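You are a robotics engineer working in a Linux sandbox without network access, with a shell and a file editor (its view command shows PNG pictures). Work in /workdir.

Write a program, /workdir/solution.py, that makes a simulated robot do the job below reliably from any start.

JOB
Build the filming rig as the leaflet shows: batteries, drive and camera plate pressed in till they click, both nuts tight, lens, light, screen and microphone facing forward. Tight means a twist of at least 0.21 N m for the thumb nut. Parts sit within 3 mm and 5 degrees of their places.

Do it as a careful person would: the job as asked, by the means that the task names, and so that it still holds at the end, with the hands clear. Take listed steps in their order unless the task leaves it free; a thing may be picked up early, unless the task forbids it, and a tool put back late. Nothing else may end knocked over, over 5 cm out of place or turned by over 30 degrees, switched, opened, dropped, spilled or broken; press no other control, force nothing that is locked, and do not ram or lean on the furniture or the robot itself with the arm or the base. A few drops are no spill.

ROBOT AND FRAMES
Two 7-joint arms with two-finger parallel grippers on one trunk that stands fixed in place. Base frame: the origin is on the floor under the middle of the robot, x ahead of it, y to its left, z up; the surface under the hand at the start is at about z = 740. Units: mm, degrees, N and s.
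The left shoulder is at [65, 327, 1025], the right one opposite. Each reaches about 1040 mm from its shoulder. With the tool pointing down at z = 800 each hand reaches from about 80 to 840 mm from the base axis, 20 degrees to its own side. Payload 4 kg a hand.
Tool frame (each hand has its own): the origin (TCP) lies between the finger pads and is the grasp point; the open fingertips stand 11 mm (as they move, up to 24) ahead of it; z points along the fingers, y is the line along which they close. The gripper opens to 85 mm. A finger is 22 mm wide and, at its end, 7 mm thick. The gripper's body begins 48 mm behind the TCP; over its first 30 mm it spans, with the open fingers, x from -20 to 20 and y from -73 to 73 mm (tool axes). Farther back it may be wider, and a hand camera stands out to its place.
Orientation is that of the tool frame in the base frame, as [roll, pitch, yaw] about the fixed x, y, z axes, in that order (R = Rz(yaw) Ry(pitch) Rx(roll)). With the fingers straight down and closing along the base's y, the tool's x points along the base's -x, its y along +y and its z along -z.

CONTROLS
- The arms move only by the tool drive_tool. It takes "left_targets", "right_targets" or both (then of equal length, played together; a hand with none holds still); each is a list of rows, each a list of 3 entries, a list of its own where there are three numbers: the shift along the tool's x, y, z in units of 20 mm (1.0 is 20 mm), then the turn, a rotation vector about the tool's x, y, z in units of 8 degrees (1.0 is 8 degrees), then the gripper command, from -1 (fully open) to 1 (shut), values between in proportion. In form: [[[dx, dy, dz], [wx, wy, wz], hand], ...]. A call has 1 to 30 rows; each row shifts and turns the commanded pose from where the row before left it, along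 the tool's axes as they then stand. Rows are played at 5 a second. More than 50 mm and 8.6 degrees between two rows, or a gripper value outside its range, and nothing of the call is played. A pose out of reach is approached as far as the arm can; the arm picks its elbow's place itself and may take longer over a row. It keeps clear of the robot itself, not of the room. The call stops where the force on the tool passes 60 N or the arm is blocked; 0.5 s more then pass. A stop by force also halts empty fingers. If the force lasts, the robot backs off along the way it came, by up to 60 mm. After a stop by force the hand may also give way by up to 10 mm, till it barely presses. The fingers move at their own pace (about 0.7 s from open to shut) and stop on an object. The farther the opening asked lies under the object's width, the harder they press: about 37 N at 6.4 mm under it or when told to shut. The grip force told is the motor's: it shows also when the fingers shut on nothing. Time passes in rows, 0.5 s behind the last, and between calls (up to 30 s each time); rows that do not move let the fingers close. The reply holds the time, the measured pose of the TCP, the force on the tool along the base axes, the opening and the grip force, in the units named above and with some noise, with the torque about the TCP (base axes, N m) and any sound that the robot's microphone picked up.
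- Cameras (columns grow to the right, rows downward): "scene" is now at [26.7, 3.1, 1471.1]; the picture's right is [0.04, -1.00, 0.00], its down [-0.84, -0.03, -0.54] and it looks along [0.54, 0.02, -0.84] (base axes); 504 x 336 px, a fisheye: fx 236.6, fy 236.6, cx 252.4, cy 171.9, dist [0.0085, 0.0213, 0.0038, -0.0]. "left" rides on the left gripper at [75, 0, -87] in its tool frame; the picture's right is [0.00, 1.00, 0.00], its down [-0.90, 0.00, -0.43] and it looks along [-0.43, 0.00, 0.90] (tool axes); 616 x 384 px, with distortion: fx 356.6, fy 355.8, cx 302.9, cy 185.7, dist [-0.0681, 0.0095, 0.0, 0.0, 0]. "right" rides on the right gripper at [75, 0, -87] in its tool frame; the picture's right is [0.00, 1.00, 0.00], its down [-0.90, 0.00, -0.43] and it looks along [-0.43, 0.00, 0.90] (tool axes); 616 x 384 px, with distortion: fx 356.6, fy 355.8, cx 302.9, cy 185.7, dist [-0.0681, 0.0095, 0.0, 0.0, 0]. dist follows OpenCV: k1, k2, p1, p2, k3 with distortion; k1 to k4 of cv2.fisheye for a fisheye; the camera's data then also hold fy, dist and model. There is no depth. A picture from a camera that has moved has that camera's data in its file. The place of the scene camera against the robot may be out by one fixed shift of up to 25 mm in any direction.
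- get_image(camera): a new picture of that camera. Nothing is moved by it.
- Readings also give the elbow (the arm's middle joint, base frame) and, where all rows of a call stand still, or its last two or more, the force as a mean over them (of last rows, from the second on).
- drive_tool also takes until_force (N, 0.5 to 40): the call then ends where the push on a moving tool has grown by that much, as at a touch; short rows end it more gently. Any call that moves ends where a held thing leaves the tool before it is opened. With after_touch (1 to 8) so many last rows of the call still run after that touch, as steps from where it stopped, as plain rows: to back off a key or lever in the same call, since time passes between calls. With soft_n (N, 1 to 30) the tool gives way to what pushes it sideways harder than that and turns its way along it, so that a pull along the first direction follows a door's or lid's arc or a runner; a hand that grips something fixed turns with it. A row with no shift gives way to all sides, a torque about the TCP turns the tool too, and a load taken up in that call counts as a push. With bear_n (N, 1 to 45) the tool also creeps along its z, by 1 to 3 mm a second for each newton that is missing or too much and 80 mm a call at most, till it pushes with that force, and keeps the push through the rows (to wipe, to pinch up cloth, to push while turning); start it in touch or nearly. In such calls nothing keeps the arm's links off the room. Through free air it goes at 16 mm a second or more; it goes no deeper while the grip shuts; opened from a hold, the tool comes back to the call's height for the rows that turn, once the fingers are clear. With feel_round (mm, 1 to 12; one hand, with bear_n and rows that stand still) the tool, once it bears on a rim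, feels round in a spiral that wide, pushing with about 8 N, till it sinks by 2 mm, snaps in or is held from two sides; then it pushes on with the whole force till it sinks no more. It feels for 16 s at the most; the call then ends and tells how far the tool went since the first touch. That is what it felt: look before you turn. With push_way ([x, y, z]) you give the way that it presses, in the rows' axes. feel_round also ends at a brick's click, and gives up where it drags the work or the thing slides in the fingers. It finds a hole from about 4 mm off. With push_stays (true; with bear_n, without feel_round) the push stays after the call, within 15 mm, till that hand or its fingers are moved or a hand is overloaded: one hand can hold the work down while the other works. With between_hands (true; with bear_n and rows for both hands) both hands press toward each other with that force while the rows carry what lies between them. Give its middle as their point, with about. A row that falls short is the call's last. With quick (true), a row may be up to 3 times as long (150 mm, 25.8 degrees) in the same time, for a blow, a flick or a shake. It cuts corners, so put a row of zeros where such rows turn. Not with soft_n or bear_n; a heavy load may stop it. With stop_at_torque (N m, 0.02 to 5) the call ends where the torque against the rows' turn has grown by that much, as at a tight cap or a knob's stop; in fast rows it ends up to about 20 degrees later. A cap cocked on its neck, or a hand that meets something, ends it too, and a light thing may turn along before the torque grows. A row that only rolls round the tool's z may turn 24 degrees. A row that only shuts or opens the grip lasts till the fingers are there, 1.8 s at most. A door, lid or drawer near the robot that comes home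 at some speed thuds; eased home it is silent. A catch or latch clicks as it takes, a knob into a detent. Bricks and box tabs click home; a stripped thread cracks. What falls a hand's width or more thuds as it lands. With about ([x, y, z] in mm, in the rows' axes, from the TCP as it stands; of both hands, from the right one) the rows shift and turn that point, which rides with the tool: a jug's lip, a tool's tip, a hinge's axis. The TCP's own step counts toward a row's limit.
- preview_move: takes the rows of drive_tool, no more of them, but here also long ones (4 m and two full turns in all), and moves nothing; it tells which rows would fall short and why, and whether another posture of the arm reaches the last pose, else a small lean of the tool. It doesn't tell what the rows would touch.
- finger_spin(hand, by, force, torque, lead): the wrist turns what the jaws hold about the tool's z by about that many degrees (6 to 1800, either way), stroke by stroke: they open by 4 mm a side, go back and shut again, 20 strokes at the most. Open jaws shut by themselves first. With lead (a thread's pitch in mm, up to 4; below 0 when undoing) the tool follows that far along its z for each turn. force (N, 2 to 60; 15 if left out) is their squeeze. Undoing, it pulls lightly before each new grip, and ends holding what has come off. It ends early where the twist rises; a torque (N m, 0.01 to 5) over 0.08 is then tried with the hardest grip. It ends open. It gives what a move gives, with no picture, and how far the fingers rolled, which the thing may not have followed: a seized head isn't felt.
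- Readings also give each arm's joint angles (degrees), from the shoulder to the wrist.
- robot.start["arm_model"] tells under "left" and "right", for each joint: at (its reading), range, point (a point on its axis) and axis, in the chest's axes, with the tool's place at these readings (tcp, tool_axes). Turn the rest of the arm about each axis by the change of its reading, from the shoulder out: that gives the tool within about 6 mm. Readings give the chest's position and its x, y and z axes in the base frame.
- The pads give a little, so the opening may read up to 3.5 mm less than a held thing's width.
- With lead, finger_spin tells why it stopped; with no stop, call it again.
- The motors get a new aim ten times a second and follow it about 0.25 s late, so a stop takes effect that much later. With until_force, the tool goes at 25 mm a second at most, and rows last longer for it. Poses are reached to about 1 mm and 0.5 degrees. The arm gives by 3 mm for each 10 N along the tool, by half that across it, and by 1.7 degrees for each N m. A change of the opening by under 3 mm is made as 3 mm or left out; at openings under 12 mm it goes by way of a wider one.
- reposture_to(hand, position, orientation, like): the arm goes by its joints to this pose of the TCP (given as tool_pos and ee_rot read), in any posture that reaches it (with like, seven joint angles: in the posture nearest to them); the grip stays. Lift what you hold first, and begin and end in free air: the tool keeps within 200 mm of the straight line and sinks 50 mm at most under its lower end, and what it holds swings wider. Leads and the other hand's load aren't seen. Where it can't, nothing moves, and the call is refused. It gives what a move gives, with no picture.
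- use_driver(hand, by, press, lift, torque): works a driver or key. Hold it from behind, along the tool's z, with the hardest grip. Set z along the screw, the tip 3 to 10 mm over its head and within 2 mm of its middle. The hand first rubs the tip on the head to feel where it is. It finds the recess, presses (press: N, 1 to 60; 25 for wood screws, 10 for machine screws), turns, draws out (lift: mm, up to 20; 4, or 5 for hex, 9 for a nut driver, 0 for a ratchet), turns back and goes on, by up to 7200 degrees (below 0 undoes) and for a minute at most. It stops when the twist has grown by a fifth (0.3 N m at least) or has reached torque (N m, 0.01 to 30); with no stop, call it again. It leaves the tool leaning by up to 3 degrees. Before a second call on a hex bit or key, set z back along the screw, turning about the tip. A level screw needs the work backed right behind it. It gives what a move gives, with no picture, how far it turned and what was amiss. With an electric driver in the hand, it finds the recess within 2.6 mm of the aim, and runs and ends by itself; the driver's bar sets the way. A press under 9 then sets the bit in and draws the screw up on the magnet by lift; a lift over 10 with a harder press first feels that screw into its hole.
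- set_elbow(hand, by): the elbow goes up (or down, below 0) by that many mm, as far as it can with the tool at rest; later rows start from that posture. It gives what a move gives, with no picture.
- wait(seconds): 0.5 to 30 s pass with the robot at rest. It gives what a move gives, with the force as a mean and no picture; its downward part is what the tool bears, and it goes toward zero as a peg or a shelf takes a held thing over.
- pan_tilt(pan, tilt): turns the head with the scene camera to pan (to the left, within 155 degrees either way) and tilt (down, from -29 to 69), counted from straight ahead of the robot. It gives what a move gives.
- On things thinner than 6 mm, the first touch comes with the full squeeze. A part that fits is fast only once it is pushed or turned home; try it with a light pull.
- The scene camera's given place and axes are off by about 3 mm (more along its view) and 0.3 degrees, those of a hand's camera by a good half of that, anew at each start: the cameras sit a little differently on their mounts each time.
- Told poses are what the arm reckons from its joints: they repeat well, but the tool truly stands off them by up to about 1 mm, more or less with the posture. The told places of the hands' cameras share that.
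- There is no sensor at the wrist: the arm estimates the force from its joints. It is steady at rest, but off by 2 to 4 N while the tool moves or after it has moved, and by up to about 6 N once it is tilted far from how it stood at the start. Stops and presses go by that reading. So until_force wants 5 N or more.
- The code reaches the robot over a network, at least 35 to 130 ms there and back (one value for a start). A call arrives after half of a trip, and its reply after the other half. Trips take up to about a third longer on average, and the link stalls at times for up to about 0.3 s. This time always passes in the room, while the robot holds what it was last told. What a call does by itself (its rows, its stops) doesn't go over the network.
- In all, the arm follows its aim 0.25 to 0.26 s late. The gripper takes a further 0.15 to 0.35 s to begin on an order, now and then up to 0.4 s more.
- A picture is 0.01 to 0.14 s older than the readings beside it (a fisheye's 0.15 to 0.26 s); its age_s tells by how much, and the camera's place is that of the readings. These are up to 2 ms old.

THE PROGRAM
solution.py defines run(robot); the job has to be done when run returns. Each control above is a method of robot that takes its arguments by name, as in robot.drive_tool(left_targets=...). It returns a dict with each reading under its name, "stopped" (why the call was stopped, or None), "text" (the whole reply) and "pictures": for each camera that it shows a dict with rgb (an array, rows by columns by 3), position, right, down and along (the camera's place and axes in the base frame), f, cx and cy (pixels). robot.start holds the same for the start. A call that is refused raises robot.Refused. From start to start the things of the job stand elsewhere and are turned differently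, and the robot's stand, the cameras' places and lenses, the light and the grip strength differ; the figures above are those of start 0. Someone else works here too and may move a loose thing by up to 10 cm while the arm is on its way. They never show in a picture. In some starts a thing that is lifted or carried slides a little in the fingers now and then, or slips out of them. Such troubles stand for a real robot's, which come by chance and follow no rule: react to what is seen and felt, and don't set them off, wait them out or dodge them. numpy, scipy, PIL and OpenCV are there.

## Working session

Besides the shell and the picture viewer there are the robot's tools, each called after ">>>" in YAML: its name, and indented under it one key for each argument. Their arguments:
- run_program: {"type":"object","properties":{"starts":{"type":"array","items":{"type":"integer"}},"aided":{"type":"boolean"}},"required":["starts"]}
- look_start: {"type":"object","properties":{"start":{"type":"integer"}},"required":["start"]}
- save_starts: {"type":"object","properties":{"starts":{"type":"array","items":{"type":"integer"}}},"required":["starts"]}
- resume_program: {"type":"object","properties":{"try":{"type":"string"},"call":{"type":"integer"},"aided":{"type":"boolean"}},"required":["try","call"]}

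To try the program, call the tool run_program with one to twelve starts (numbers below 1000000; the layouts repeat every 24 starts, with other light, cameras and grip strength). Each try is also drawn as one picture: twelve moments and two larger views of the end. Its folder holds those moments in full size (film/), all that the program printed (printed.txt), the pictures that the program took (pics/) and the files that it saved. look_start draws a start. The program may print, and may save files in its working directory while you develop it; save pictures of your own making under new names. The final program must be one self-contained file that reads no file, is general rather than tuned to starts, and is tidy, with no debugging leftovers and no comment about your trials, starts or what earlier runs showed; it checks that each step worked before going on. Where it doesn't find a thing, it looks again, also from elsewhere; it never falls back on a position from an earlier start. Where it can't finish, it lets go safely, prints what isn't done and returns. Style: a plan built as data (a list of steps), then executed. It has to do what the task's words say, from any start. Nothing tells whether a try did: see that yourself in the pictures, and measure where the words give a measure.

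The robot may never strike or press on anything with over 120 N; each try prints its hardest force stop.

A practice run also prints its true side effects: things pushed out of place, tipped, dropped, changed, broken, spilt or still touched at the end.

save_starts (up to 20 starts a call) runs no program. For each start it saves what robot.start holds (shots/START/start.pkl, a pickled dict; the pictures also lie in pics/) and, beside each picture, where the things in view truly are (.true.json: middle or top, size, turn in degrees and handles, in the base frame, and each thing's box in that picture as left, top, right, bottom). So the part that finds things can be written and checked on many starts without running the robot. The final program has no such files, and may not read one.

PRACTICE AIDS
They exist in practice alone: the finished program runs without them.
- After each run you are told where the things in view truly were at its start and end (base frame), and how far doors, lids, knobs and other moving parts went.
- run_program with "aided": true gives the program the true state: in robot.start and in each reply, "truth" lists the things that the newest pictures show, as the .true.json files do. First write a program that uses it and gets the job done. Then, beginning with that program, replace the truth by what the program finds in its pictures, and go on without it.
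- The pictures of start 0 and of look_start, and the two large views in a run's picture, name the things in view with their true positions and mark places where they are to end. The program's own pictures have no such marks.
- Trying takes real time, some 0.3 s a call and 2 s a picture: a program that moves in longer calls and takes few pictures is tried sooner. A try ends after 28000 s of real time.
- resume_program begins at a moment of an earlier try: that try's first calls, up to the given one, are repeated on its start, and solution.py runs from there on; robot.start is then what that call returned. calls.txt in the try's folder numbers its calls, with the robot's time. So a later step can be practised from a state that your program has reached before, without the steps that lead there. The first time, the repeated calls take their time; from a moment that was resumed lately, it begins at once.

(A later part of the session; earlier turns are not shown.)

```bash
cd /workdir; cat src/c_parts.py src/i_build.py
```

```text
# ------------------------------------------------------------------------------- parts
# A part's frame has z up and its front toward -y, as it sits in the finished rig.

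@dataclass
class Pinch:
    """A place to grip: the line the fingers close along, a point on it, the width there.

    depths tells how far the fingertips may reach past the point, the safest hold first.
    """
    closing: np.ndarray
    point: tuple
    width: float
    depths: tuple
    cost: float = 0.0


@dataclass
class Grasp:
    """The tool's pose in a part's frame, the width between the fingers, and how the part looks once it is held."""
    tool: np.ndarray
    width: float
    cost: float = 0.0
    appearance: Shape = None

    @property
    def blind(self):
        """Whether the hand's camera sees the part edge on, and so cannot tell if it slides."""
        return self.width < 5


@dataclass(eq=False)
class Kind:
    """A kind of part. panel is the log of how much brighter than its body the screen or lamp on its front is."""
    name: str
    shape: Shape
    pinches: list
    reversible: bool = False
    round_about: np.ndarray = None
    ends_alike: bool = False
    panel: float = 0.0

    @cached_property
    def symmetries(self):
        """The half turns that leave the part looking the same."""
        turns = [0 * Z] + [180 * Z] * self.reversible + [180 * Y] * self.ends_alike
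        turns += [180 * X] * (self.reversible and self.ends_alike)
        return [self.turned(vector) for vector in turns]

    @cached_property
    def equivalents(self):
        """The symmetries, with a round part's turns about its axis added in small steps."""
        spins = [0 * Z] if self.round_about is None else np.outer(range(0, 360, 15), self.round_about)
        return np.array([same @ self.turned(spin) for same in self.symmetries for spin in spins])

    @cached_property
    def interchanges(self):
        """The equivalents that do not turn the part end for end."""
        return self.equivalents[self.equivalents[:, 2, 2] > 0] if self.ends_alike else self.equivalents

    @cached_property
    def flips(self):
        """The turns that do make a difference, though they leave the main body looking much the same."""
        half = self.shape.solids[0].half
        flips = [self.turned(vector) for vector in Rotation.create_group('O').as_rotvec(degrees=True)]
        return [flip for flip in flips if np.abs(self.equivalents - flip).max(axis=(1, 2)).min() > 0.1
                and np.allclose(np.abs(flip[:3, :3] @ half), half, atol=1.5)]

    def pinch_holds(self, facing):
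        """The (fingertips' pose, width, cost) of each pinch at each depth."""
        for pinch in self.pinches:
            frame = shift(*pinch.point) @ turn(swing(Y, pinch.closing)) @ facing
            for rank, depth in enumerate(pinch.depths):
                yield frame @ shift(z=depth), pinch.width, pinch.cost + 22 * rank

    def corner_holds(self, facing):
        """The same for the nearest corner of a box-shaped body, by which it can be turned over."""
        body = self.shape.solids[0]
        depth = np.clip(2 * body.half - 2, 1.5 * body.half, 22)
        for closing, (share, cost) in itertools.product((X, Y, Z), ((1.0, 70), (0.65, 100))):
            frame, width = turn(swing(Y, closing)) @ facing, 2 * body.half @ closing
            offset = np.sign(frame[:3, 2].round(3)) * (share * depth - body.half - 11 * np.abs(frame[:3, 0]))
            if body.axis is None and body.half.min() > 5 and width < 73 and norm(offset) < 50:
                yield placed(body.middle + offset, frame), width, cost

    @cached_property
    def grasps(self):
        """Every hold, at each pitch and either way round, that leaves room for the hand."""
        grasps = []
        for facing in itertools.starmap(pointing_down, itertools.product((0, 180), range(0, 360, 15))):
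            for tips, width, cost in (*self.pinch_holds(facing), *self.corner_holds(facing)):
                tool = tips @ shift(z=-fingertip(width))
                points = apply(inverse(tool), self.shape.points)
                if all(hand_shape(round(width + play)).distance(points).min() > 1 for play in (4, 12)):
                    grasps.append(Grasp(tool, width, cost))
        return grasps

    def turned(self, vector):
        whole = Y * self.panel if self.round_about is None else True
        middle = np.where(whole, self.shape.middle, self.shape.solids[0].middle)
        return shift(*middle) @ turn(vector) @ shift(*-middle)

    def nearest(self, pose, other):
        """Of the poses that are the same as pose for this part, the one turned most like other."""
        poses = pose @ self.equivalents
        return poses[np.argmax(np.sum(poses[:, :3, :3] * other[:3, :3], axis=(1, 2)))]

    def toppled(self, pose, place):
        """Of the poses that look like pose, the one that stands upright or has its top fallen away from a place."""
        upward = Z + 0.9 * unit((apply(pose, self.shape.middle) - place) * [1, 1, 0])
        return max((pose @ same for same in self.symmetries), key=lambda way: round(way[:3, 2] @ upward, 3))

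    def tilt(self, pose):
        """How far the part is from standing as it does in the rig."""
        if self.round_about is Y:
            return abs(90 - angle_between(pose[:3, 1], Z))
        return min(angle_between((pose @ same)[:3, 2], Z) for same in self.symmetries)

    def settled(self, pose):
        """The nearest pose in which the part lies exactly in one of its rests."""
        ups = (np.array(self.rests)[:, None] @ self.equivalents)[..., 2, :3].reshape(-1, 3) @ pose[:3, :3].T
        flat = turn(swing(ups[np.argmax(ups[:, 2])], Z)) @ pose
        return placed(apply(pose, self.shape.middle), flat) @ shift(*-self.shape.middle)

    @cached_property
    def rests(self):
        """The distinct ways the part can lie on a table, its upright one first."""
        if not self.pinches or self.round_about is Y:
            return [np.eye(4)]
        hull = ConvexHull(np.vstack(self.shape.hulls))
        a, b, c = hull.points[hull.simplices].transpose(1, 0, 2)
        normals, areas = hull.equations[:, :3], norm(np.cross(b - a, c - a))
        areas = (normals @ normals.T > 0.985) @ areas
        downs, least = [-Z], (0.2 if self.round_about is None else 0.05) * areas.max()
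        for down in normals[np.argsort(-areas)][:np.sum(areas > least)]:
            images = np.array([s[:3, :3] @ d for s in self.symmetries for d in downs])
            axis = self.round_about
            gaps = norm(images - down) if axis is None else np.abs((images - down) @ axis)
            if gaps.min() > 0.25:
                downs.append(down)
        return [turn(swing(down, -Z) if down[2] < 0.999 else 180 * X) for down in downs]


@dataclass(eq=False)
class Part:
    """One thing of the kit. It has no pose while it is not found."""
    kind: Kind
    pose: np.ndarray = None
    first_pose: np.ndarray = None
    last_place: np.ndarray = None
    grasp: Grasp = None
    in_rig: bool = False

    @property
    def body(self):
        return self.kind.shape, self.pose


def socket(x, y, width, depth, z):
    return [box(around(x, width), around(y, depth), z, 'grey'),
            box(around(x, width - 5), around(y, depth - 5), (z[1], z[1]), 'grey', facing=Z)]


def both_sides(near, far):
    return (-far, -near), (near, far)


def foot(y=0.0):
    return box(14.2, around(y, 14.2), (0, 23), 'metal', 1)


BASE = Kind(
    'base',
    Shape('plain', 7.0, [
        box(270, 150, (2, 16), 'dark', 1),
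        *socket(-95, 46, 64.2, 44.2, (16, 24)), *socket(-15, 46, 64.2, 44.2, (16, 24)),
        *socket(85, 50, 58.2, 20.2, (16, 29)), *socket(0, -20, 58.2, 46.2, (16, 21)),
        *(post(x, -20, (-0.9, 133.5), 7.7, 'metal', 3) for x in (-110, 110))]),
    [])
BATTERY = Kind(
    'battery',
    Shape('cell', 4.0, [
        box(56, 36, (0, 26), 'grey', 1.2), box(28.2, 35.6, (26, 26), 'green', facing=Z),
        *(box(28.2, (18 * s, 18 * s), (7, 25.8), 'green', facing=s * Y) for s in (-1, 1))]),
    [*(Pinch(Y, (x, 0, 19), 36, (9, 5), 2 * abs(x)) for x in (0, -13, 13)),
     Pinch(X, (0, 0, 19), 56, (9, 5), 4), Pinch(Z, (0, 0, 13), 26, (8, 0), 20)],
    reversible=True)
DRIVE = Kind(
    'drive',
    Shape('blue', 4.0, [box(50, 12, (0, 60), 'blue', 2.2)]),
    [*(Pinch(Y, (0, 0, z), 12, (16, 10)) for z in (40, 20)),
     *(Pinch(X, (0, 0, z), 50, (16, 8, 3, -2), 15) for z in (42, 18))],
    reversible=True, ends_alike=True)
PLATE = Kind(
    'camera plate',
    Shape('red', 4.0, [
        box(50, 38, (0, 14), 'red', 1), *(post(x, 0, (10, 20.5), 3.6, 'metal', 1.5) for x in (-15, 15))]),
    [Pinch(Y, (0, 0, 9), 38, (8, 6, 4, 2)), Pinch(X, (0, 0, 9), 50, (8, 6, 4, 2), 4),
     Pinch(Z, (0, 0, 7), 14, (8, 0), 20)],
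    reversible=True)
CAMERA = Kind(
    'camera',
    Shape('plain', 5.0, [
        box(112, 45, (0, 68), 'dark', 1.5), barrel(0, (-58.5, -20), 35, 48, 'dark', 2.5),
        post(38, 0, (66, 72.5), 19.5, 'dark', 0.5), post(-40, 1.5, (66, 73), 16, 'dark', 0.5),
        post(-22, 1.8, (66, 73), 8.3, 'metal', 0.5)]),
    [*(Pinch(Y, (x, 0, 52), 45, (18, 10)) for x in (-39, 39)),
     Pinch(X, (0, -40, 35), 48, (12,), 40), Pinch(Z, (0, 4, 34), 68, (14, 6), 40)])
GRIP = Kind(
    'wooden grip',
    Shape('brown', 4.5, [
        post(0, 0, (0, 100), 30.3, 'gloss'), post(0, 0, (4, 96), 33, 'brown', 0.5),
        post(0, 0, (100, 100), 8.7, 'metal', facing=Z), post(0, 0, (0, 0), 10, 'metal', facing=-Z)]),
    [Pinch(Y, (0, 0, z), 33, (18, 12, 6)) for z in (80, 20)],
    round_about=Z, ends_alike=True)
BAR = Kind(
    'top bar',
    Shape('plain', 5.0, [
        box(256, 36, (0, 8), 'grey'), *(s for x in (-60, 0, 60) for s in socket(x, 0, 22.1, 22.1, (8, 21))),
        *(post(x, 0, (z, z), 8.4, 'metal', facing=up) for x in (-110, 110) for z, up in ((8, Z), (0, -Z)))]),
    [*(Pinch(Y, (x, 0, 4), 36, (13, 10, 7, 5, 3), abs(x)) for x in (0, -30, 30, -80, 80)),
     *(Pinch(closing, (0, 0, 15), 22, (6, 3, 0, -3), 40) for closing in (X, Y)),
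     *(Pinch(Z, (x, y, 4), 8, (8,), 70) for x in (-30, 30) for y in (-8, 8))],
    reversible=True)
NUT = Kind(
    'thumb nut',
    Shape('red', 2.5, [
        post(0, 0, (0, 14), 28.3, 'red', 2), post(0, 0, (14, 14), 8.1, 'metal', facing=Z),
        post(0, 0, (0, 0), 8.5, 'metal', facing=-Z)]),
    [Pinch(Y, (0, 0, 7), 29, (6, 4.5, 3, 1, -2.2))],
    round_about=Z, ends_alike=True)
LIGHT = Kind(
    'light',
    Shape('plain', 4.0, [
        box(72, 18, (20, 70.5), 'dark', 1), foot(-2.5), box(70, (-17, -8), (20, 25.5), 'dark'),
        box(64, (-9, -9), (25, 66.5), 'panel', facing=-Y),
        *(box(x, (-16.7, -8), (20, 72), 'dark') for x in both_sides(33.7, 36)),
        *(box(x, (-16.7, -14.6), (20, 72), 'dark') for x in both_sides(28.1, 36))]),
    [Pinch(Y, (0, 0, 52), 18, (18, 10)), Pinch(X, (0, -3, 52), 72, (16, 8, 3), 15)],
    panel=0.6)
RECEIVER = Kind(
    'receiver',
    Shape('plain', 3.0, [
        box(36.4, 18.4, (21.6, 56.2), 'white', 1.4), foot(), box(26, (-9.2, -9.2), (34, 51), 'panel', facing=-Y)]),
    [Pinch(Y, (0, 0, 40), 18, (16, 10)), Pinch(X, (0, 0, 42), 36, (16, 8, 3, 0), 4)],
    panel=-0.9)
CRADLE = Kind(
    'cradle',
    Shape('red', 3.0, [
        box(29.7, 44.6, (21.6, 25.6), 'red', 0.7), foot(),
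        *(box(29.7, y, (23, 29.6), 'red') for y in both_sides(16.4, 22.3)),
        *(box(x, y, (23, 45), 'red') for x in both_sides(10.4, 14.85) for y in both_sides(16.4, 22.3))]),
    [Pinch(Y, (0, 0, 26), 44.6, (11, 8, 5)), Pinch(X, (0, 0, 24), 29.7, (14, 9, 6, 3), 8)],
    reversible=True)
FILTER = Kind(
    'filter',
    Shape('orange', 4.0, [box(64, 3, (0, 62), 'orange', 0.3)]),
    [*(Pinch(Y, (0, 0, z), 3, (12, 3)) for z in (50, 12)),
     *(Pinch(X, (0, 0, z), 64, (8, 0.7, -1.9, -5.2), 40) for z in (48, 14))],
    reversible=True, ends_alike=True)
MICROPHONE = Kind(
    'microphone',
    Shape('plain', 4.0, [
        barrel(0, (-40, 64.5), 0, 19.5, 'dark', 1.5), barrel(0, 30, 0, 24, 'grey', 0.5),
        barrel(0, (-63.5, -40), 0, 26.2, 'grey', 6), barrel(0, (-52, -27.5), 0, 26.2, 'grey', 1)]),
    [Pinch(X, (0, 0, 0), 24, (12, 9, 6)), Pinch(X, (0, 30, 0), 19.5, (11, 8, 5), 60),
     Pinch(X, (0, -38, 0), 26, (12, 8), 80)],
    round_about=Y)

# The most distinct parts come first, so that they can be ruled out when the rest is sought.
KIT = (BASE, DRIVE, FILTER, GRIP, GRIP, PLATE, CRADLE, NUT, NUT, CAMERA, BAR, BATTERY, BATTERY,
       MICROPHONE, LIGHT, RECEIVER)


# ---------------------------------------------------------------------------- building

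ATTEMPTS = 16
STOPOVER_COST, UPENDING_COST = 50.0, 150.0
SEARCHES = ({'force': 11, 'feel_round': 2}, {'force': 18, 'feel_round': 4}, {'force': 18, 'feel_round': 2})
CLICK_FORCE = 44.0
PUSHES = ({'force': CLICK_FORCE / 2}, *[{'force': CLICK_FORCE}] * 2, {'force': CLICK_FORCE, 'feel_round': 2})
SHOE_PLAY, MICROPHONE_TAIL = 6.0, (0, 50, 9.75)
NUT_TORQUE, NUT_PITCH, NUT_TRAVEL, FIRST_STROKE = 0.38, 1.25, 7.5, 250.0


@dataclass
class Step:
    """One step of the leaflet: a part goes straight down onto a host and is then finished.

    The part meets its host at entry mm over its seat, and is lowered to proud mm over it.
    """
    title: str
    kind: Kind
    host: Kind
    seat: tuple
    entry: float
    proud: float
    finish: Callable


class Builder(Handler):
    """Carries out the steps."""

    @property
    def clicked(self):
        """Whether a catch has been heard to take during this step, and not to pop open again."""
        return bool(self.sounds) and self.sounds[-1] != 'pop'

    def host(self, step):
        return next(part for part in self.bench.rig if part.kind is step.host)

    def seat(self, step):
        return self.host(step).pose @ shift(*step.seat)

    def target(self, step):
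        """The seat, or the way into it from where the part may be let go if the fingers have no room."""
        if step.kind is NUT:
            return Target([self.seat(step) @ shift(z=NUT_TRAVEL)], [0], 20, lean=5, roll=FIRST_STROKE)
        heights = np.linspace(0, np.clip(0.65 * step.entry, step.proud + 3, 55), 6)
        poses, costs = [self.seat(step) @ shift(z=height) for height in heights], list(8 * np.sqrt(heights))
        if step.kind in (GRIP, FILTER):
            poses += [pose @ step.kind.turned(180 * Y) for pose in poses]
            costs += [cost + UPENDING_COST for cost in costs]
        return Target(poses, costs, step.entry + 10)

    def height_over_seat(self, step, pose):
        """How high a part stands over its seat; infinite if it is not in line with it."""
        kind, seat = step.kind, self.seat(step)
        offset = inverse(seat) @ kind.nearest(pose, seat)
        way, axis = apply(offset, kind.shape.middle) - kind.shape.middle, kind.round_about
        angle = norm(turn_of(offset)) if axis is None else angle_between(offset[:3, :3] @ axis, axis)
        return abs(way[2]) if norm(way[:2]) < 2.5 and angle < 5 else np.inf

    def loose(self, step):
        return [part for part in self.bench.parts
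< truncated lines 337-364 >
    def fetch(self, step, stopover_cost):
        """Takes a part for a step, first any that is in the way. Returns where it has to stop over, if anywhere."""
        parts = list(filter(self.bench.over_base, self.loose(step))) or self.loose(step)
        planners = [Planner(self.bench, part) for part in parts]
        if not planners:
            raise Setback(f'no {step.kind.name} is in sight')
        seat = self.target(step)
        side, stopover = unit((self.seat(step) - self.bench.base.pose)[:2, 3]), None
        best = min((planner.transfer(planner.part.pose, seat) for planner in planners),
                   key=lambda way: way.cost - (way.part.pose[:2, 3] @ side / 10 if way.part else 0))
        for planner in planners if best.cost > stopover_cost + 70 else ():
            place = planner.stopover(seat)
            transfer = planner.transfer(planner.part.pose, place)
            transfer.cost += stopover_cost
            if transfer.cost < best.cost:
                best, stopover = transfer, place
        if best.part is None:
            self.draw_out(random.choice(planners))
            raise Setback(f'the {step.kind.name} lay where it could not be gripped')
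        self.take(best)
        return stopover

    def bring(self, step, stopover_cost):
        """Returns a part that is lowered into its seat and still held, or None if it lies on the board yet."""
        loaded = [hand for hand, arm in self.arms.items() if arm.load]
        stopover = None if loaded else self.fetch(step, stopover_cost)
        part = self.use(loaded[0]).load if loaded else self.arm.load
        if not part or stopover is None and self.insert(step, part):
            return part
        self.set_down(stopover or Planner(self.bench, part).stopover(self.target(step)))
        return None

    def insert(self, step, part):
        """Lines the held part up by sight and lowers it; tells whether it went in."""
        arm, host, misses = self.arm, self.host(step), 0

        def goal(height):
            return shift(z=height) @ host.pose @ on_host @ part.grasp.tool

        for _ in range(7):
            tool = Planner(self.bench, part).reach(arm.hand, self.target(step), part.grasp).tool
            if tool is None or misses == (1 if part.grasp.blind else 2):
                break
            early = self.height_over_seat(step, tool @ inverse(part.grasp.tool))
            on_host = inverse(host.pose) @ shift(z=-early) @ tool @ inverse(part.grasp.tool)
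            self.fly_over(raised(arm.hand, goal(0), step.entry + 20))
            if not self.check_approach():
                continue
            self.come_down(raised(arm.hand, goal(0), step.entry + 20))
            if not self.check_approach(host):
                continue
            arm.settle(goal(step.entry + 8))
            if self.lower(step, goal(0), early):
                return True
            misses += 1
        return False

    def check_approach(self, host=None):
        """Renews the pose of the rig, and of a host with play in it, if they show. Tells whether the load is steady."""
        view, bench = self.look(), self.bench
        if sum(t.weight.sum() for t in trace([view], [part.body for part in bench.rig], (), 1)) > 40:
            support, move = bench.fit_rig([view])
            if support < 1.4 * PLAUSIBLE:
                raise Setback('the rig is not where it was')
            bench.move_rig(move)
            if host not in (None, bench.base):
                host.pose = scored([view], *host.body, bench.bodies(host), freedom=HELD_FIRM, tolerances=FINE)[1]
        return self.load_is_steady(view)

    def lower(self, step, seated, early):
        """Lowers the load to early mm over its seat, feeling for the opening if it lands before that."""
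        arm, enough = self.arm, max(step.proud, early) + 2.5
        inside = np.clip(step.entry - 4, enough, max(enough, 20))

        def height():
            return arm.pose[2, 3] - seated[2, 3]

        for search in (*SEARCHES, None):
            drop = height() - early + 5
            if arm.reading('contact_force')[2] < 2 * TOUCH:
                arm.line(shift(z=-drop) @ arm.aim, stride=3 if drop < 40 else 5, until_force=TOUCH)
            if not arm.holds(arm.load.grasp.width):
                raise Setback(f'the {step.kind.name} slipped out of the fingers')
            if search is None or height() < enough:
                break
            arm.bear_down(**search)
            if height() < enough:
                break
        return height() < inside

    def inspect(self, step, part, doubt=0.95):
        """Draws the empty hand back, looks at the part twice and returns its height over the seat.

        The part counts as seated if it fits there doubt times as well as at its present pose.
        """
        arm = self.arm
        part.pose = self.seat(step) if part.pose is None else part.pose
        arm.move(shift(z=25) @ arm.aim, raised(arm.hand, arm.aim, 60), stride=26)
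        arm.set_opening(max(arm.opening, 45))
        views = [self.look()]
        views += self.look_over(part, arm.aim)
        self.bench.move_rig(self.bench.fit_rig(views)[1])
        seated, left = (scored(views, part.kind.shape, guess, self.bench.bodies(part), freedom=SETTLED, tolerances=FINE)
                        for guess in (self.seat(step), part.kind.nearest(part.pose, self.seat(step))))
        score, pose = seated if seated[0] > doubt * left[0] else left
        part.pose = self.bench.faced(views, part, pose)
        height = self.height_over_seat(step, part.pose)
        if score < PLAUSIBLE or height > step.entry + 2:
            raise Setback(f'the {part.kind.name} is not seen in its place')
        return height

    def reach_over(self, part, grasps, opening):
        """Brings whichever empty hand suits best to just over one of several tool poses on a part."""
        planner, target = Planner(self.bench, part), Target([part.pose], [0], 20)
        hand, reach = min(((hand, planner.reach(hand, target, grasp)) for hand in SIDES for grasp in grasps),
                          key=lambda option: option[1].cost + 10 * (option[0] != self.arm.hand))
        if reach.tool is None:
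            raise Setback(f'the {part.kind.name} is out of reach')
        self.use(hand)
        self.fly_over(reach.tool)
        self.arm.set_opening(opening)
        self.come_down(shift(z=target.rise) @ reach.tool)
        return reach.tool

    def poise(self, part, spot, gap=0):
        """Brings the empty fingers over a spot of a part, and returns the tool pose at which they would meet it."""
        tips = (placed(spot, pointing_down(heading(part.pose[:, 0]) + yaw, lean))
                for yaw in range(0, 360, 45) for lean in (0, -15, 15))
        pokes = [Grasp(inverse(part.pose) @ tip @ shift(z=-fingertip(gap)), gap) for tip in tips]
        return self.reach_over(part, pokes, gap)

    def touch_top(self, part, spot, gap=0):
        """Like poise, and then brings the fingers down till they touch."""
        tool = self.poise(part, spot, gap)
        self.arm.line(shift(z=-3) @ tool, stride=3, until_force=TOUCH)
        return tool

    def draw_out(self, planner):
        """Draws a part that cannot be gripped to where it has more room, with the fingertips on its top."""
        part = planner.part
        skin = apply(part.pose, part.kind.shape.skin)
        self.touch_top(part, skin[np.argmax(skin[:, 2] - norm((skin - skin.mean(axis=0))[:, :2]) / 4)])
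        self.arm.bear_down(TOUCH + 1, planner.way_out())

    def press_top(self, step, part, force):
        """Presses on a part with the shut fingers and returns the height over the seat that they feel."""
        body, part.pose = part.kind.shape.solids[0], self.seat(step)
        tool = self.touch_top(part, apply(part.pose, body.middle + body.half * Z), 16 if part.kind is GRIP else 0)
        for share in (0.5, 1.0, 1.0):
            self.arm.bear_down(share * force)
        return self.arm.pose[2, 3] - tool[2, 3]

    def let_rest(self, step, part):
        if part.grasp:
            self.let_go()
            if self.inspect(step, part) < 2.5:
                return
        self.press_top(step, part, 12)
        if self.inspect(step, part) > 3:
            raise Setback(f'the {part.kind.name} stands proud')

    def lay_in(self, step, part):
        """Lets the microphone rest and eases its tail down, since its heavy head can tip the cradle in the shoe."""
        depth = 3 if part.grasp else 5
        if part.grasp:
            self.let_go()
        part.pose = self.seat(step)
        slant = part.pose[:3, :3] @ [0, -0.6, 0.8]
        tool = self.poise(part, apply(part.pose, MICROPHONE_TAIL))
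        self.arm.settle(shift(*(16 * slant)) @ tool)
        self.arm.line(shift(*(-depth * slant)) @ tool, stride=1, until_force=TOUCH)
        self.arm.move(shift(*(6 * slant)) @ tool, stride=1)
        part.pose = self.host(step).pose @ turn(SHOE_PLAY * X) @ shift(*step.seat)
        if self.inspect(step, part, doubt=1.05) > 2.5 or part.kind.tilt(part.pose) > 4:
            raise Setback('the microphone does not lie level')

    def push_home(self, step, part):
        """Pushes a held part down, if the fingers are over its middle and clear of its socket."""
        arm, width = self.arm, part.grasp.width
        tip = apply(part.grasp.tool, fingertip(width) * Z)
        if norm(tip[:2]) < 8 and tip[2] > step.entry + 1 and arm.aim[2, 2] < -0.9:
            for push in PUSHES:
                if arm.holds(width) and not self.clicked:
                    arm.bear_down(**push)

    def click_in(self, step, part):
        """Pushes the part home as it is held, or else by pressing on its top."""
        if part.grasp:
            self.push_home(step, part)
            self.let_go()
            if self.inspect(step, part) < 2.5 and self.clicked:
                return
        height = self.press_top(step, part, CLICK_FORCE)
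        if part.kind is DRIVE and height < 1.5 and not self.clicked:
            part.pose = part.pose @ DRIVE.turned(180 * Y)
            raise Setback('the drive went down without a click and has to be turned over')
        if height > 3 or not self.clicked:
            raise Setback(f'the {part.kind.name} has not clicked')

    def start_thread(self):
        """Turns the held nut most of a turn onto its rod, and tries with a light pull whether it has caught."""
        arm = self.arm
        touch, axis = arm.pose, (arm.pose @ inverse(arm.load.grasp.tool))[:3, 3]
        roll = np.clip(spare_roll(arm.hand, arm.reading('joint angles')), 60, FIRST_STROKE)
        stroke = np.array([0, 0, -1, 0, 0, -roll])
        arm.aim = touch
        arm.line(*(shift(z=-2) @ nudge(share * stroke, axis) @ touch for share in (0, 0.5, 1)), stop_at_torque=0.5)
        turned = placed([*arm.pose[:2, 3], touch[2, 3]], arm.pose)
        arm.line(shift(z=3) @ turned, stride=2)
        if arm.pose[2, 3] > touch[2, 3] + 1.2:
            self.set_down()
            raise Setback('the nut has not caught its thread')
        arm.move(shift(z=-1) @ turned)

    def screw_down(self, step, part):
        """Runs a nut down till the twist rises, and once more to be sure that it turns no further."""
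        pinch = part.kind.pinches[0]
        lift = 3.5 + fingertip(pinch.width)
        travel = NUT_TRAVEL if part.grasp else self.height_over_seat(step, part.pose)
        if part.grasp:
            self.start_thread()
        else:
            part.pose = self.seat(step) @ shift(z=travel)
            tool = self.reach_over(part, [Grasp(shift(z=lift) @ pointing_down(0), pinch.width)], pinch.width + 12)
            self.arm.move(tool, stride=3, until_force=TOUCH)
        arm, was_tight = self.arm, False
        part.grasp = arm.load = None
        for degrees in (360, 900, 900, 720, 720, 720, 720):
            rolled, tight = arm.spin(degrees, NUT_TORQUE, NUT_PITCH)
            travel = max(travel - NUT_PITCH * rolled / 360, 0)
            score, part.pose = scored([self.look()], part.kind.shape, self.seat(step) @ shift(z=travel),
                                      self.bench.bodies(part), freedom=SETTLED, tolerances=FINE)
            if score < PLAUSIBLE:
                raise Setback('the nut is not on its rod')
            if tight and was_tight:
                break
            was_tight = tight
            spot = [*part.pose[:2, 3], self.seat(step)[2, 3] + travel + lift]
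            arm.settle(placed(spot, pointing_down(heading(arm.pose[:, 0]))))
        else:
            raise Setback('the nut does not get tight')
        if self.inspect(step, part) > 2.5:
            raise Setback('the nut binds before it is down')

    def stand_clear(self):
        """Sets down what is still held and parks both arms."""
        for hand in (self.arm.hand, *SIDES):
            try:
                arm = self.use(hand)
                self.recover()
                if arm.load:
                    self.set_down()
                self.park()
            except Exception as setback:
                print(f'While standing clear: {setback}')


# ---------------------------------------------------------------------------- the plan
# Left and right are as seen from the rig's front, the side away from the batteries.

PLAN = [
    Step('press in the left battery', BATTERY, BASE, (-95, 46, 16), 8, 4.5, Builder.click_in),
    Step('press in the right battery', BATTERY, BASE, (-15, 46, 16), 8, 4.5, Builder.click_in),
    Step('press in the drive', DRIVE, BASE, (85, 50, 16), 13, 4.5, Builder.click_in),
    Step('press in the camera plate', PLATE, BASE, (0, -20, 16), 5, 4, Builder.click_in),
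    Step('set the camera on its plate', CAMERA, PLATE, (0, 0, 14), 7, 0.5, Builder.let_rest),
    Step('slide the left grip on', GRIP, BASE, (-110, -20, 16), 117, 1.5, Builder.let_rest),
    Step('slide the right grip on', GRIP, BASE, (110, -20, 16), 117, 1.5, Builder.let_rest),
    Step('lay the top bar on', BAR, BASE, (0, -20, 116), 17, 1.5, Builder.let_rest),
    Step('tighten the left thumb nut', NUT, BASE, (-110, -20, 124), 9, NUT_TRAVEL, Builder.screw_down),
    Step('tighten the right thumb nut', NUT, BASE, (110, -20, 124), 9, NUT_TRAVEL, Builder.screw_down),
    Step('stand the light in its shoe', LIGHT, BAR, (-60, 2.5, 8), 13, 1, Builder.let_rest),
    Step('stand the receiver in its shoe', RECEIVER, BAR, (0, 0, 8), 13, 1, Builder.let_rest),
    Step('stand the cradle in its shoe', CRADLE, BAR, (60, 0, 8), 13, 1, Builder.let_rest),
    Step('slide the filter into the light', FILTER, LIGHT, (0, -11.7, 26), 46, 1.5, Builder.let_rest),
    Step('lay the microphone in its cradle', MICROPHONE, CRADLE, (0, 0, 40), 15, 0.5, Builder.lay_in),
]


def run(robot):
    builder = Builder(robot)
    undone = list(itertools.dropwhile(builder.carry_out, PLAN))
    builder.stand_clear()
    print('Not done: ' + '; '.join(step.title for step in undone) if undone else 'The rig is built.')
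```

```bash
cd /workdir; sed -n 60,95p src/i_build.py; cat src/g_plan.py
```

```text
        return abs(way[2]) if norm(way[:2]) < 2.5 and angle < 5 else np.inf

    def loose(self, step):
        return [part for part in self.bench.parts
                if part.kind is step.kind and part.pose is not None and not (part.in_rig or part.grasp)]

    def is_seated(self, step, part):
        upended = part.kind is DRIVE and part.pose[2, 2] < 0
        return not upended and self.height_over_seat(step, part.pose) < step.proud + 2

    def carry_out(self, step):
        """Works at a step, looking the bench over again after each setback; tells whether it got done."""
        upset, stopovers = self.bench.stands is None, 0
        self.sounds.clear()
        for _ in range(ATTEMPTS):
            try:
                if upset:
                    self.recover()
                    self.survey()
                upset = False
                seated = [part for part in self.loose(step) if self.is_seated(step, part)]
                part = seated[0] if seated else self.bring(step, STOPOVER_COST * (1 + 3 * stopovers))
                if part:
                    step.finish(self, step, part)
                    part.pose, part.in_rig = part.kind.settled(part.pose), True
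                    return True
                stopovers += 1
            except Exception as setback:
                print(f'{step.title}: {setback}')
                upset = True
        return False

    def fetch(self, step, stopover_cost):
        """Takes a part for a step, first any that is in the way. Returns where it has to stop over, if anywhere."""
        parts = list(filter(self.bench.over_base, self.loose(step))) or self.loose(step)
        planners = [Planner(self.bench, part) for part in parts]


# ---------------------------------------------------------------------- grasp planning

STEEPEST_LEAN = 95.0
PICK_PLAY, PLACE_PLAY = (16, 9), (9,)


@dataclass
class Reach:
    """A tool pose at which the fingers open or shut, and how wide they may open there."""
    cost: float = np.inf
    tool: np.ndarray = None
    opening: float = None


@dataclass
class Target:
    """Poses, each with a cost, at any of which a part may be.

    The tool comes straight down from rise above, leans no more than lean, and is then to roll clockwise by roll.
    """
    poses: list
    costs: list
    rise: float = 30.0
    lean: float = STEEPEST_LEAN
    plays: tuple = PLACE_PLAY
    roll: float = 0.0


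@dataclass
class Transfer:
    """A way to take a part such that the same hand can put it at a target."""
    cost: float = np.inf
    part: Part = None
    hand: str = None
    grasp: Grasp = None
    pick: Reach = None


def cheapest(options):
    return min(options, key=lambda option: option.cost)


class Planner:
    """Chooses the hand, the grasp and the tool poses for moving one part."""

    def __init__(self, bench, part):
        self.bench, self.part, self.kind = bench, part, part.kind
        self.obstacles = np.vstack([bench.stands, *(apply(pose, shape.points) for shape, pose in bench.bodies(part))])

    def crowding(self, tool, width, opening):
        """What it costs that the hand comes near things at a tool pose and on the way up from it."""
        shut, spread = hand_shape(round(width)), hand_shape(round(opening))
        corners = apply(tool, np.vstack([*shut.hulls[:2], *spread.hulls]))
        floor = self.bench.headroom(corners, 4)
        if floor < 0.3 or corners[:, 0].min() < 110:
            return np.inf
        near = self.obstacles[np.all((self.obstacles > corners.min(axis=0) - 12)
                                     & (self.obstacles < corners.max(axis=0) + 12), axis=1)]
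        gap = min(shape.distance(apply(inverse(tool), near - height * Z)).min(initial=12)
                  for shape, height in ((shut, 0), (spread, 0), (spread, 30), (spread, 70)))
        if gap < 0.5:
            return np.inf
        behind_board = apply(inverse(self.bench.board), corners[corners[:, 2] < 1080])[:, 0].max() - self.bench.half[0]
        return 40 * np.exp(-gap / 2.5) + 15 * np.exp(-floor) + (max(behind_board, 0) / 9) ** 2

    def candidates(self, target, grasp):
        """The (cost, tool pose) pairs that bring the part to a target, the most upright first."""
        tools = (np.array(target.poses)[:, None] @ self.kind.interchanges @ grasp.tool).reshape(-1, 4, 4)
        leans = np.degrees(np.arccos(np.clip(-tools[:, 2, 2], -1, 1)))
        costs = np.repeat(target.costs, len(self.kind.interchanges)) + leans ** 2 / 60 + leans / 4
        costs += 60 * np.maximum(-tools[:, 2, 0] - 0.2, 0)
        return [(costs[k], tools[k]) for k in np.argsort(costs) if leans[k] < target.lean]

    def reach(self, hand, target, grasp, limit=np.inf):
        """The cheapest way, under a limit, for a hand to have the part at a target in this grasp."""
        best = Reach(limit)
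        for cost, tool in self.candidates(target, grasp):
            if cost >= best.cost:
                break
            cost += max(strain(hand, tool), strain(hand, shift(z=target.rise) @ tool))
            cost += 1.5 * norm((raised(hand, tool, target.rise + 80) - tool)[:2, 3])
            cost += target.roll and max(target.roll - spare_roll(hand, posture(hand, tool)), 0) / 5
            for rank, play in enumerate(target.plays):
                if cost + 12 * rank < best.cost:
                    opening = min(max(grasp.width + play, 15), WIDE_OPEN)
                    total = cost + 12 * rank + self.crowding(tool, grasp.width, opening)
                    best = cheapest([best, Reach(total, tool, opening)])
        return best if best.tool is not None else Reach()

    def transfer(self, start, target, grasps=None):
        """The cheapest way to take the part at one pose and put it at a target."""
        source, best, promising = Target([start], [0], plays=PICK_PLAY), Transfer(), []
        for grasp in grasps or self.kind.grasps:
            picks = self.candidates(source, grasp)
            places = picks and self.candidates(target, grasp)
            if places:
                promising.append((grasp.cost + picks[0][0] + places[0][0], grasp))
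        for least, grasp in sorted(promising, key=lambda pair: pair[0]):
            if least >= best.cost:
                break
            for hand in SIDES:
                pick = self.reach(hand, source, grasp, best.cost - grasp.cost)
                if pick.tool is not None:
                    place = self.reach(hand, target, grasp, best.cost - grasp.cost - pick.cost)
                    best = cheapest([best, Transfer(grasp.cost + pick.cost + place.cost, self.part, hand, grasp, pick)])
        return best

    def free_spots(self):
        """A few (cost, place) pairs on the board that have room and that both hands reach, if they can."""
        bench, room = self.bench, norm((self.kind.shape.high - self.kind.shape.low)[:2]) / 2
        grid = itertools.product(spaced(bench.half[0] - 35, 25), spaced(bench.half[1] - 35, 25), [0])
        rated, spots = [], []
        for spot in apply(bench.board, list(grid)):
            clear = min(norm(self.obstacles[:, :2] - spot[:2]).min(), 15 - bench.off_board(spot)) - min(room, 60)
            easier, harder = sorted(strain(hand, shift(*(spot + 90 * Z)) @ pointing_down(0)) for hand in SIDES)
            rated.append((min(easier, 80) + min(harder, 10) + 30 * np.exp(-clear / 20), spot))
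        for cost, spot in sorted(rated, key=lambda pair: pair[0]):
            if len(spots) < 6 and all(norm(spot - other) > 70 for _, other in spots):
                spots.append((cost, spot))
        return spots

    def any_spot(self, hand):
        """An upright tool pose that holds the part just over a free spot, however it is turned."""
        depth = max(apply(inverse(self.part.grasp.tool), self.kind.shape.corners)[:, 2].max(), fingertip(0)) + 2
        tools = [(cost, placed(spot + depth * Z, pointing_down(heading(spot - shoulder(hand)))))
                 for cost, spot in self.free_spots()]
        return min(tools, key=lambda pair: pair[0] + strain(hand, pair[1]))[1]

    def way_out(self):
        """The short level shift that takes the part farthest from other things and from the board's edge."""
        part, shape = self.part, self.kind.shape
        middle = apply(part.pose, shape.middle)
        near = self.obstacles[norm((self.obstacles - middle)[:, :2]) < shape.radius + 90]

        def room(way):
            gaps = [shape.distance(apply(inverse(part.pose), near - share * way)).min(initial=30)
                    for share in (0.25, 0.5, 1)]
            overhead = norm((near[near[:, 2] > BOARD_Z + 50] - middle - way)[:, :2]).min(initial=90)
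            return 2 * min(gaps) + gaps[-1] + overhead / 2 - max(self.bench.off_board(middle + way), -60)

        return max((45 * turn(angle * Z)[:3, 0] for angle in range(0, 360, 15)), key=room)

    def has_room(self, pose):
        shape = self.kind.shape
        near = self.obstacles[norm(self.obstacles - apply(pose, shape.middle)) < shape.radius + 70]
        gap = min(shape.distance(apply(inverse(pose), near - height * Z)).min(initial=9) for height in (0, 20, 40, 60))
        return gap > 6 and self.bench.off_board(apply(pose, shape.corners)).max() < 0

    def stopover(self, seat=None):
        """Where to set the part down, each pose with what it would cost to take it from there to a seat."""
        kind, poses, costs = self.kind, [], []
        if kind is FILTER:
            poses, costs = [self.part.first_pose], [0]
        grasps = [grasp for grasp in kind.grasps
                  if seat and any(self.reach(hand, seat, grasp).cost < np.inf for hand in SIDES)]
        firm = [rest for rest in kind.rests[kind is FILTER:] if np.abs(rest[2, :3]).max() > 0.998
                or np.max((rest @ kind.equivalents)[:, 2, :3] @ self.part.pose[2, :3]) > 0.99]
        for (cost, spot), rest, yaw in itertools.product(self.free_spots(), firm, range(0, 360, 45)):
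            lying = turn(yaw * Z) @ rest @ shift(*-kind.shape.middle)
            pose = shift(*(spot - apply(lying, kind.shape.corners)[:, 2].min() * Z)) @ lying
            repeated = any(close_to(kind.nearest(pose, other), other, 1, 1) for other in poses[-8:])
            if not repeated and self.has_room(pose):
                onward = self.transfer(pose, seat, grasps).cost if grasps else np.inf
                poses.append(pose)
                costs.append(cost + min(onward, 250 + 3 * kind.tilt(pose) + random.uniform(0, 60)))
        if not poses:
            raise Setback(f'there is no room to set the {kind.name} down')
        return Target(poses, costs)
```

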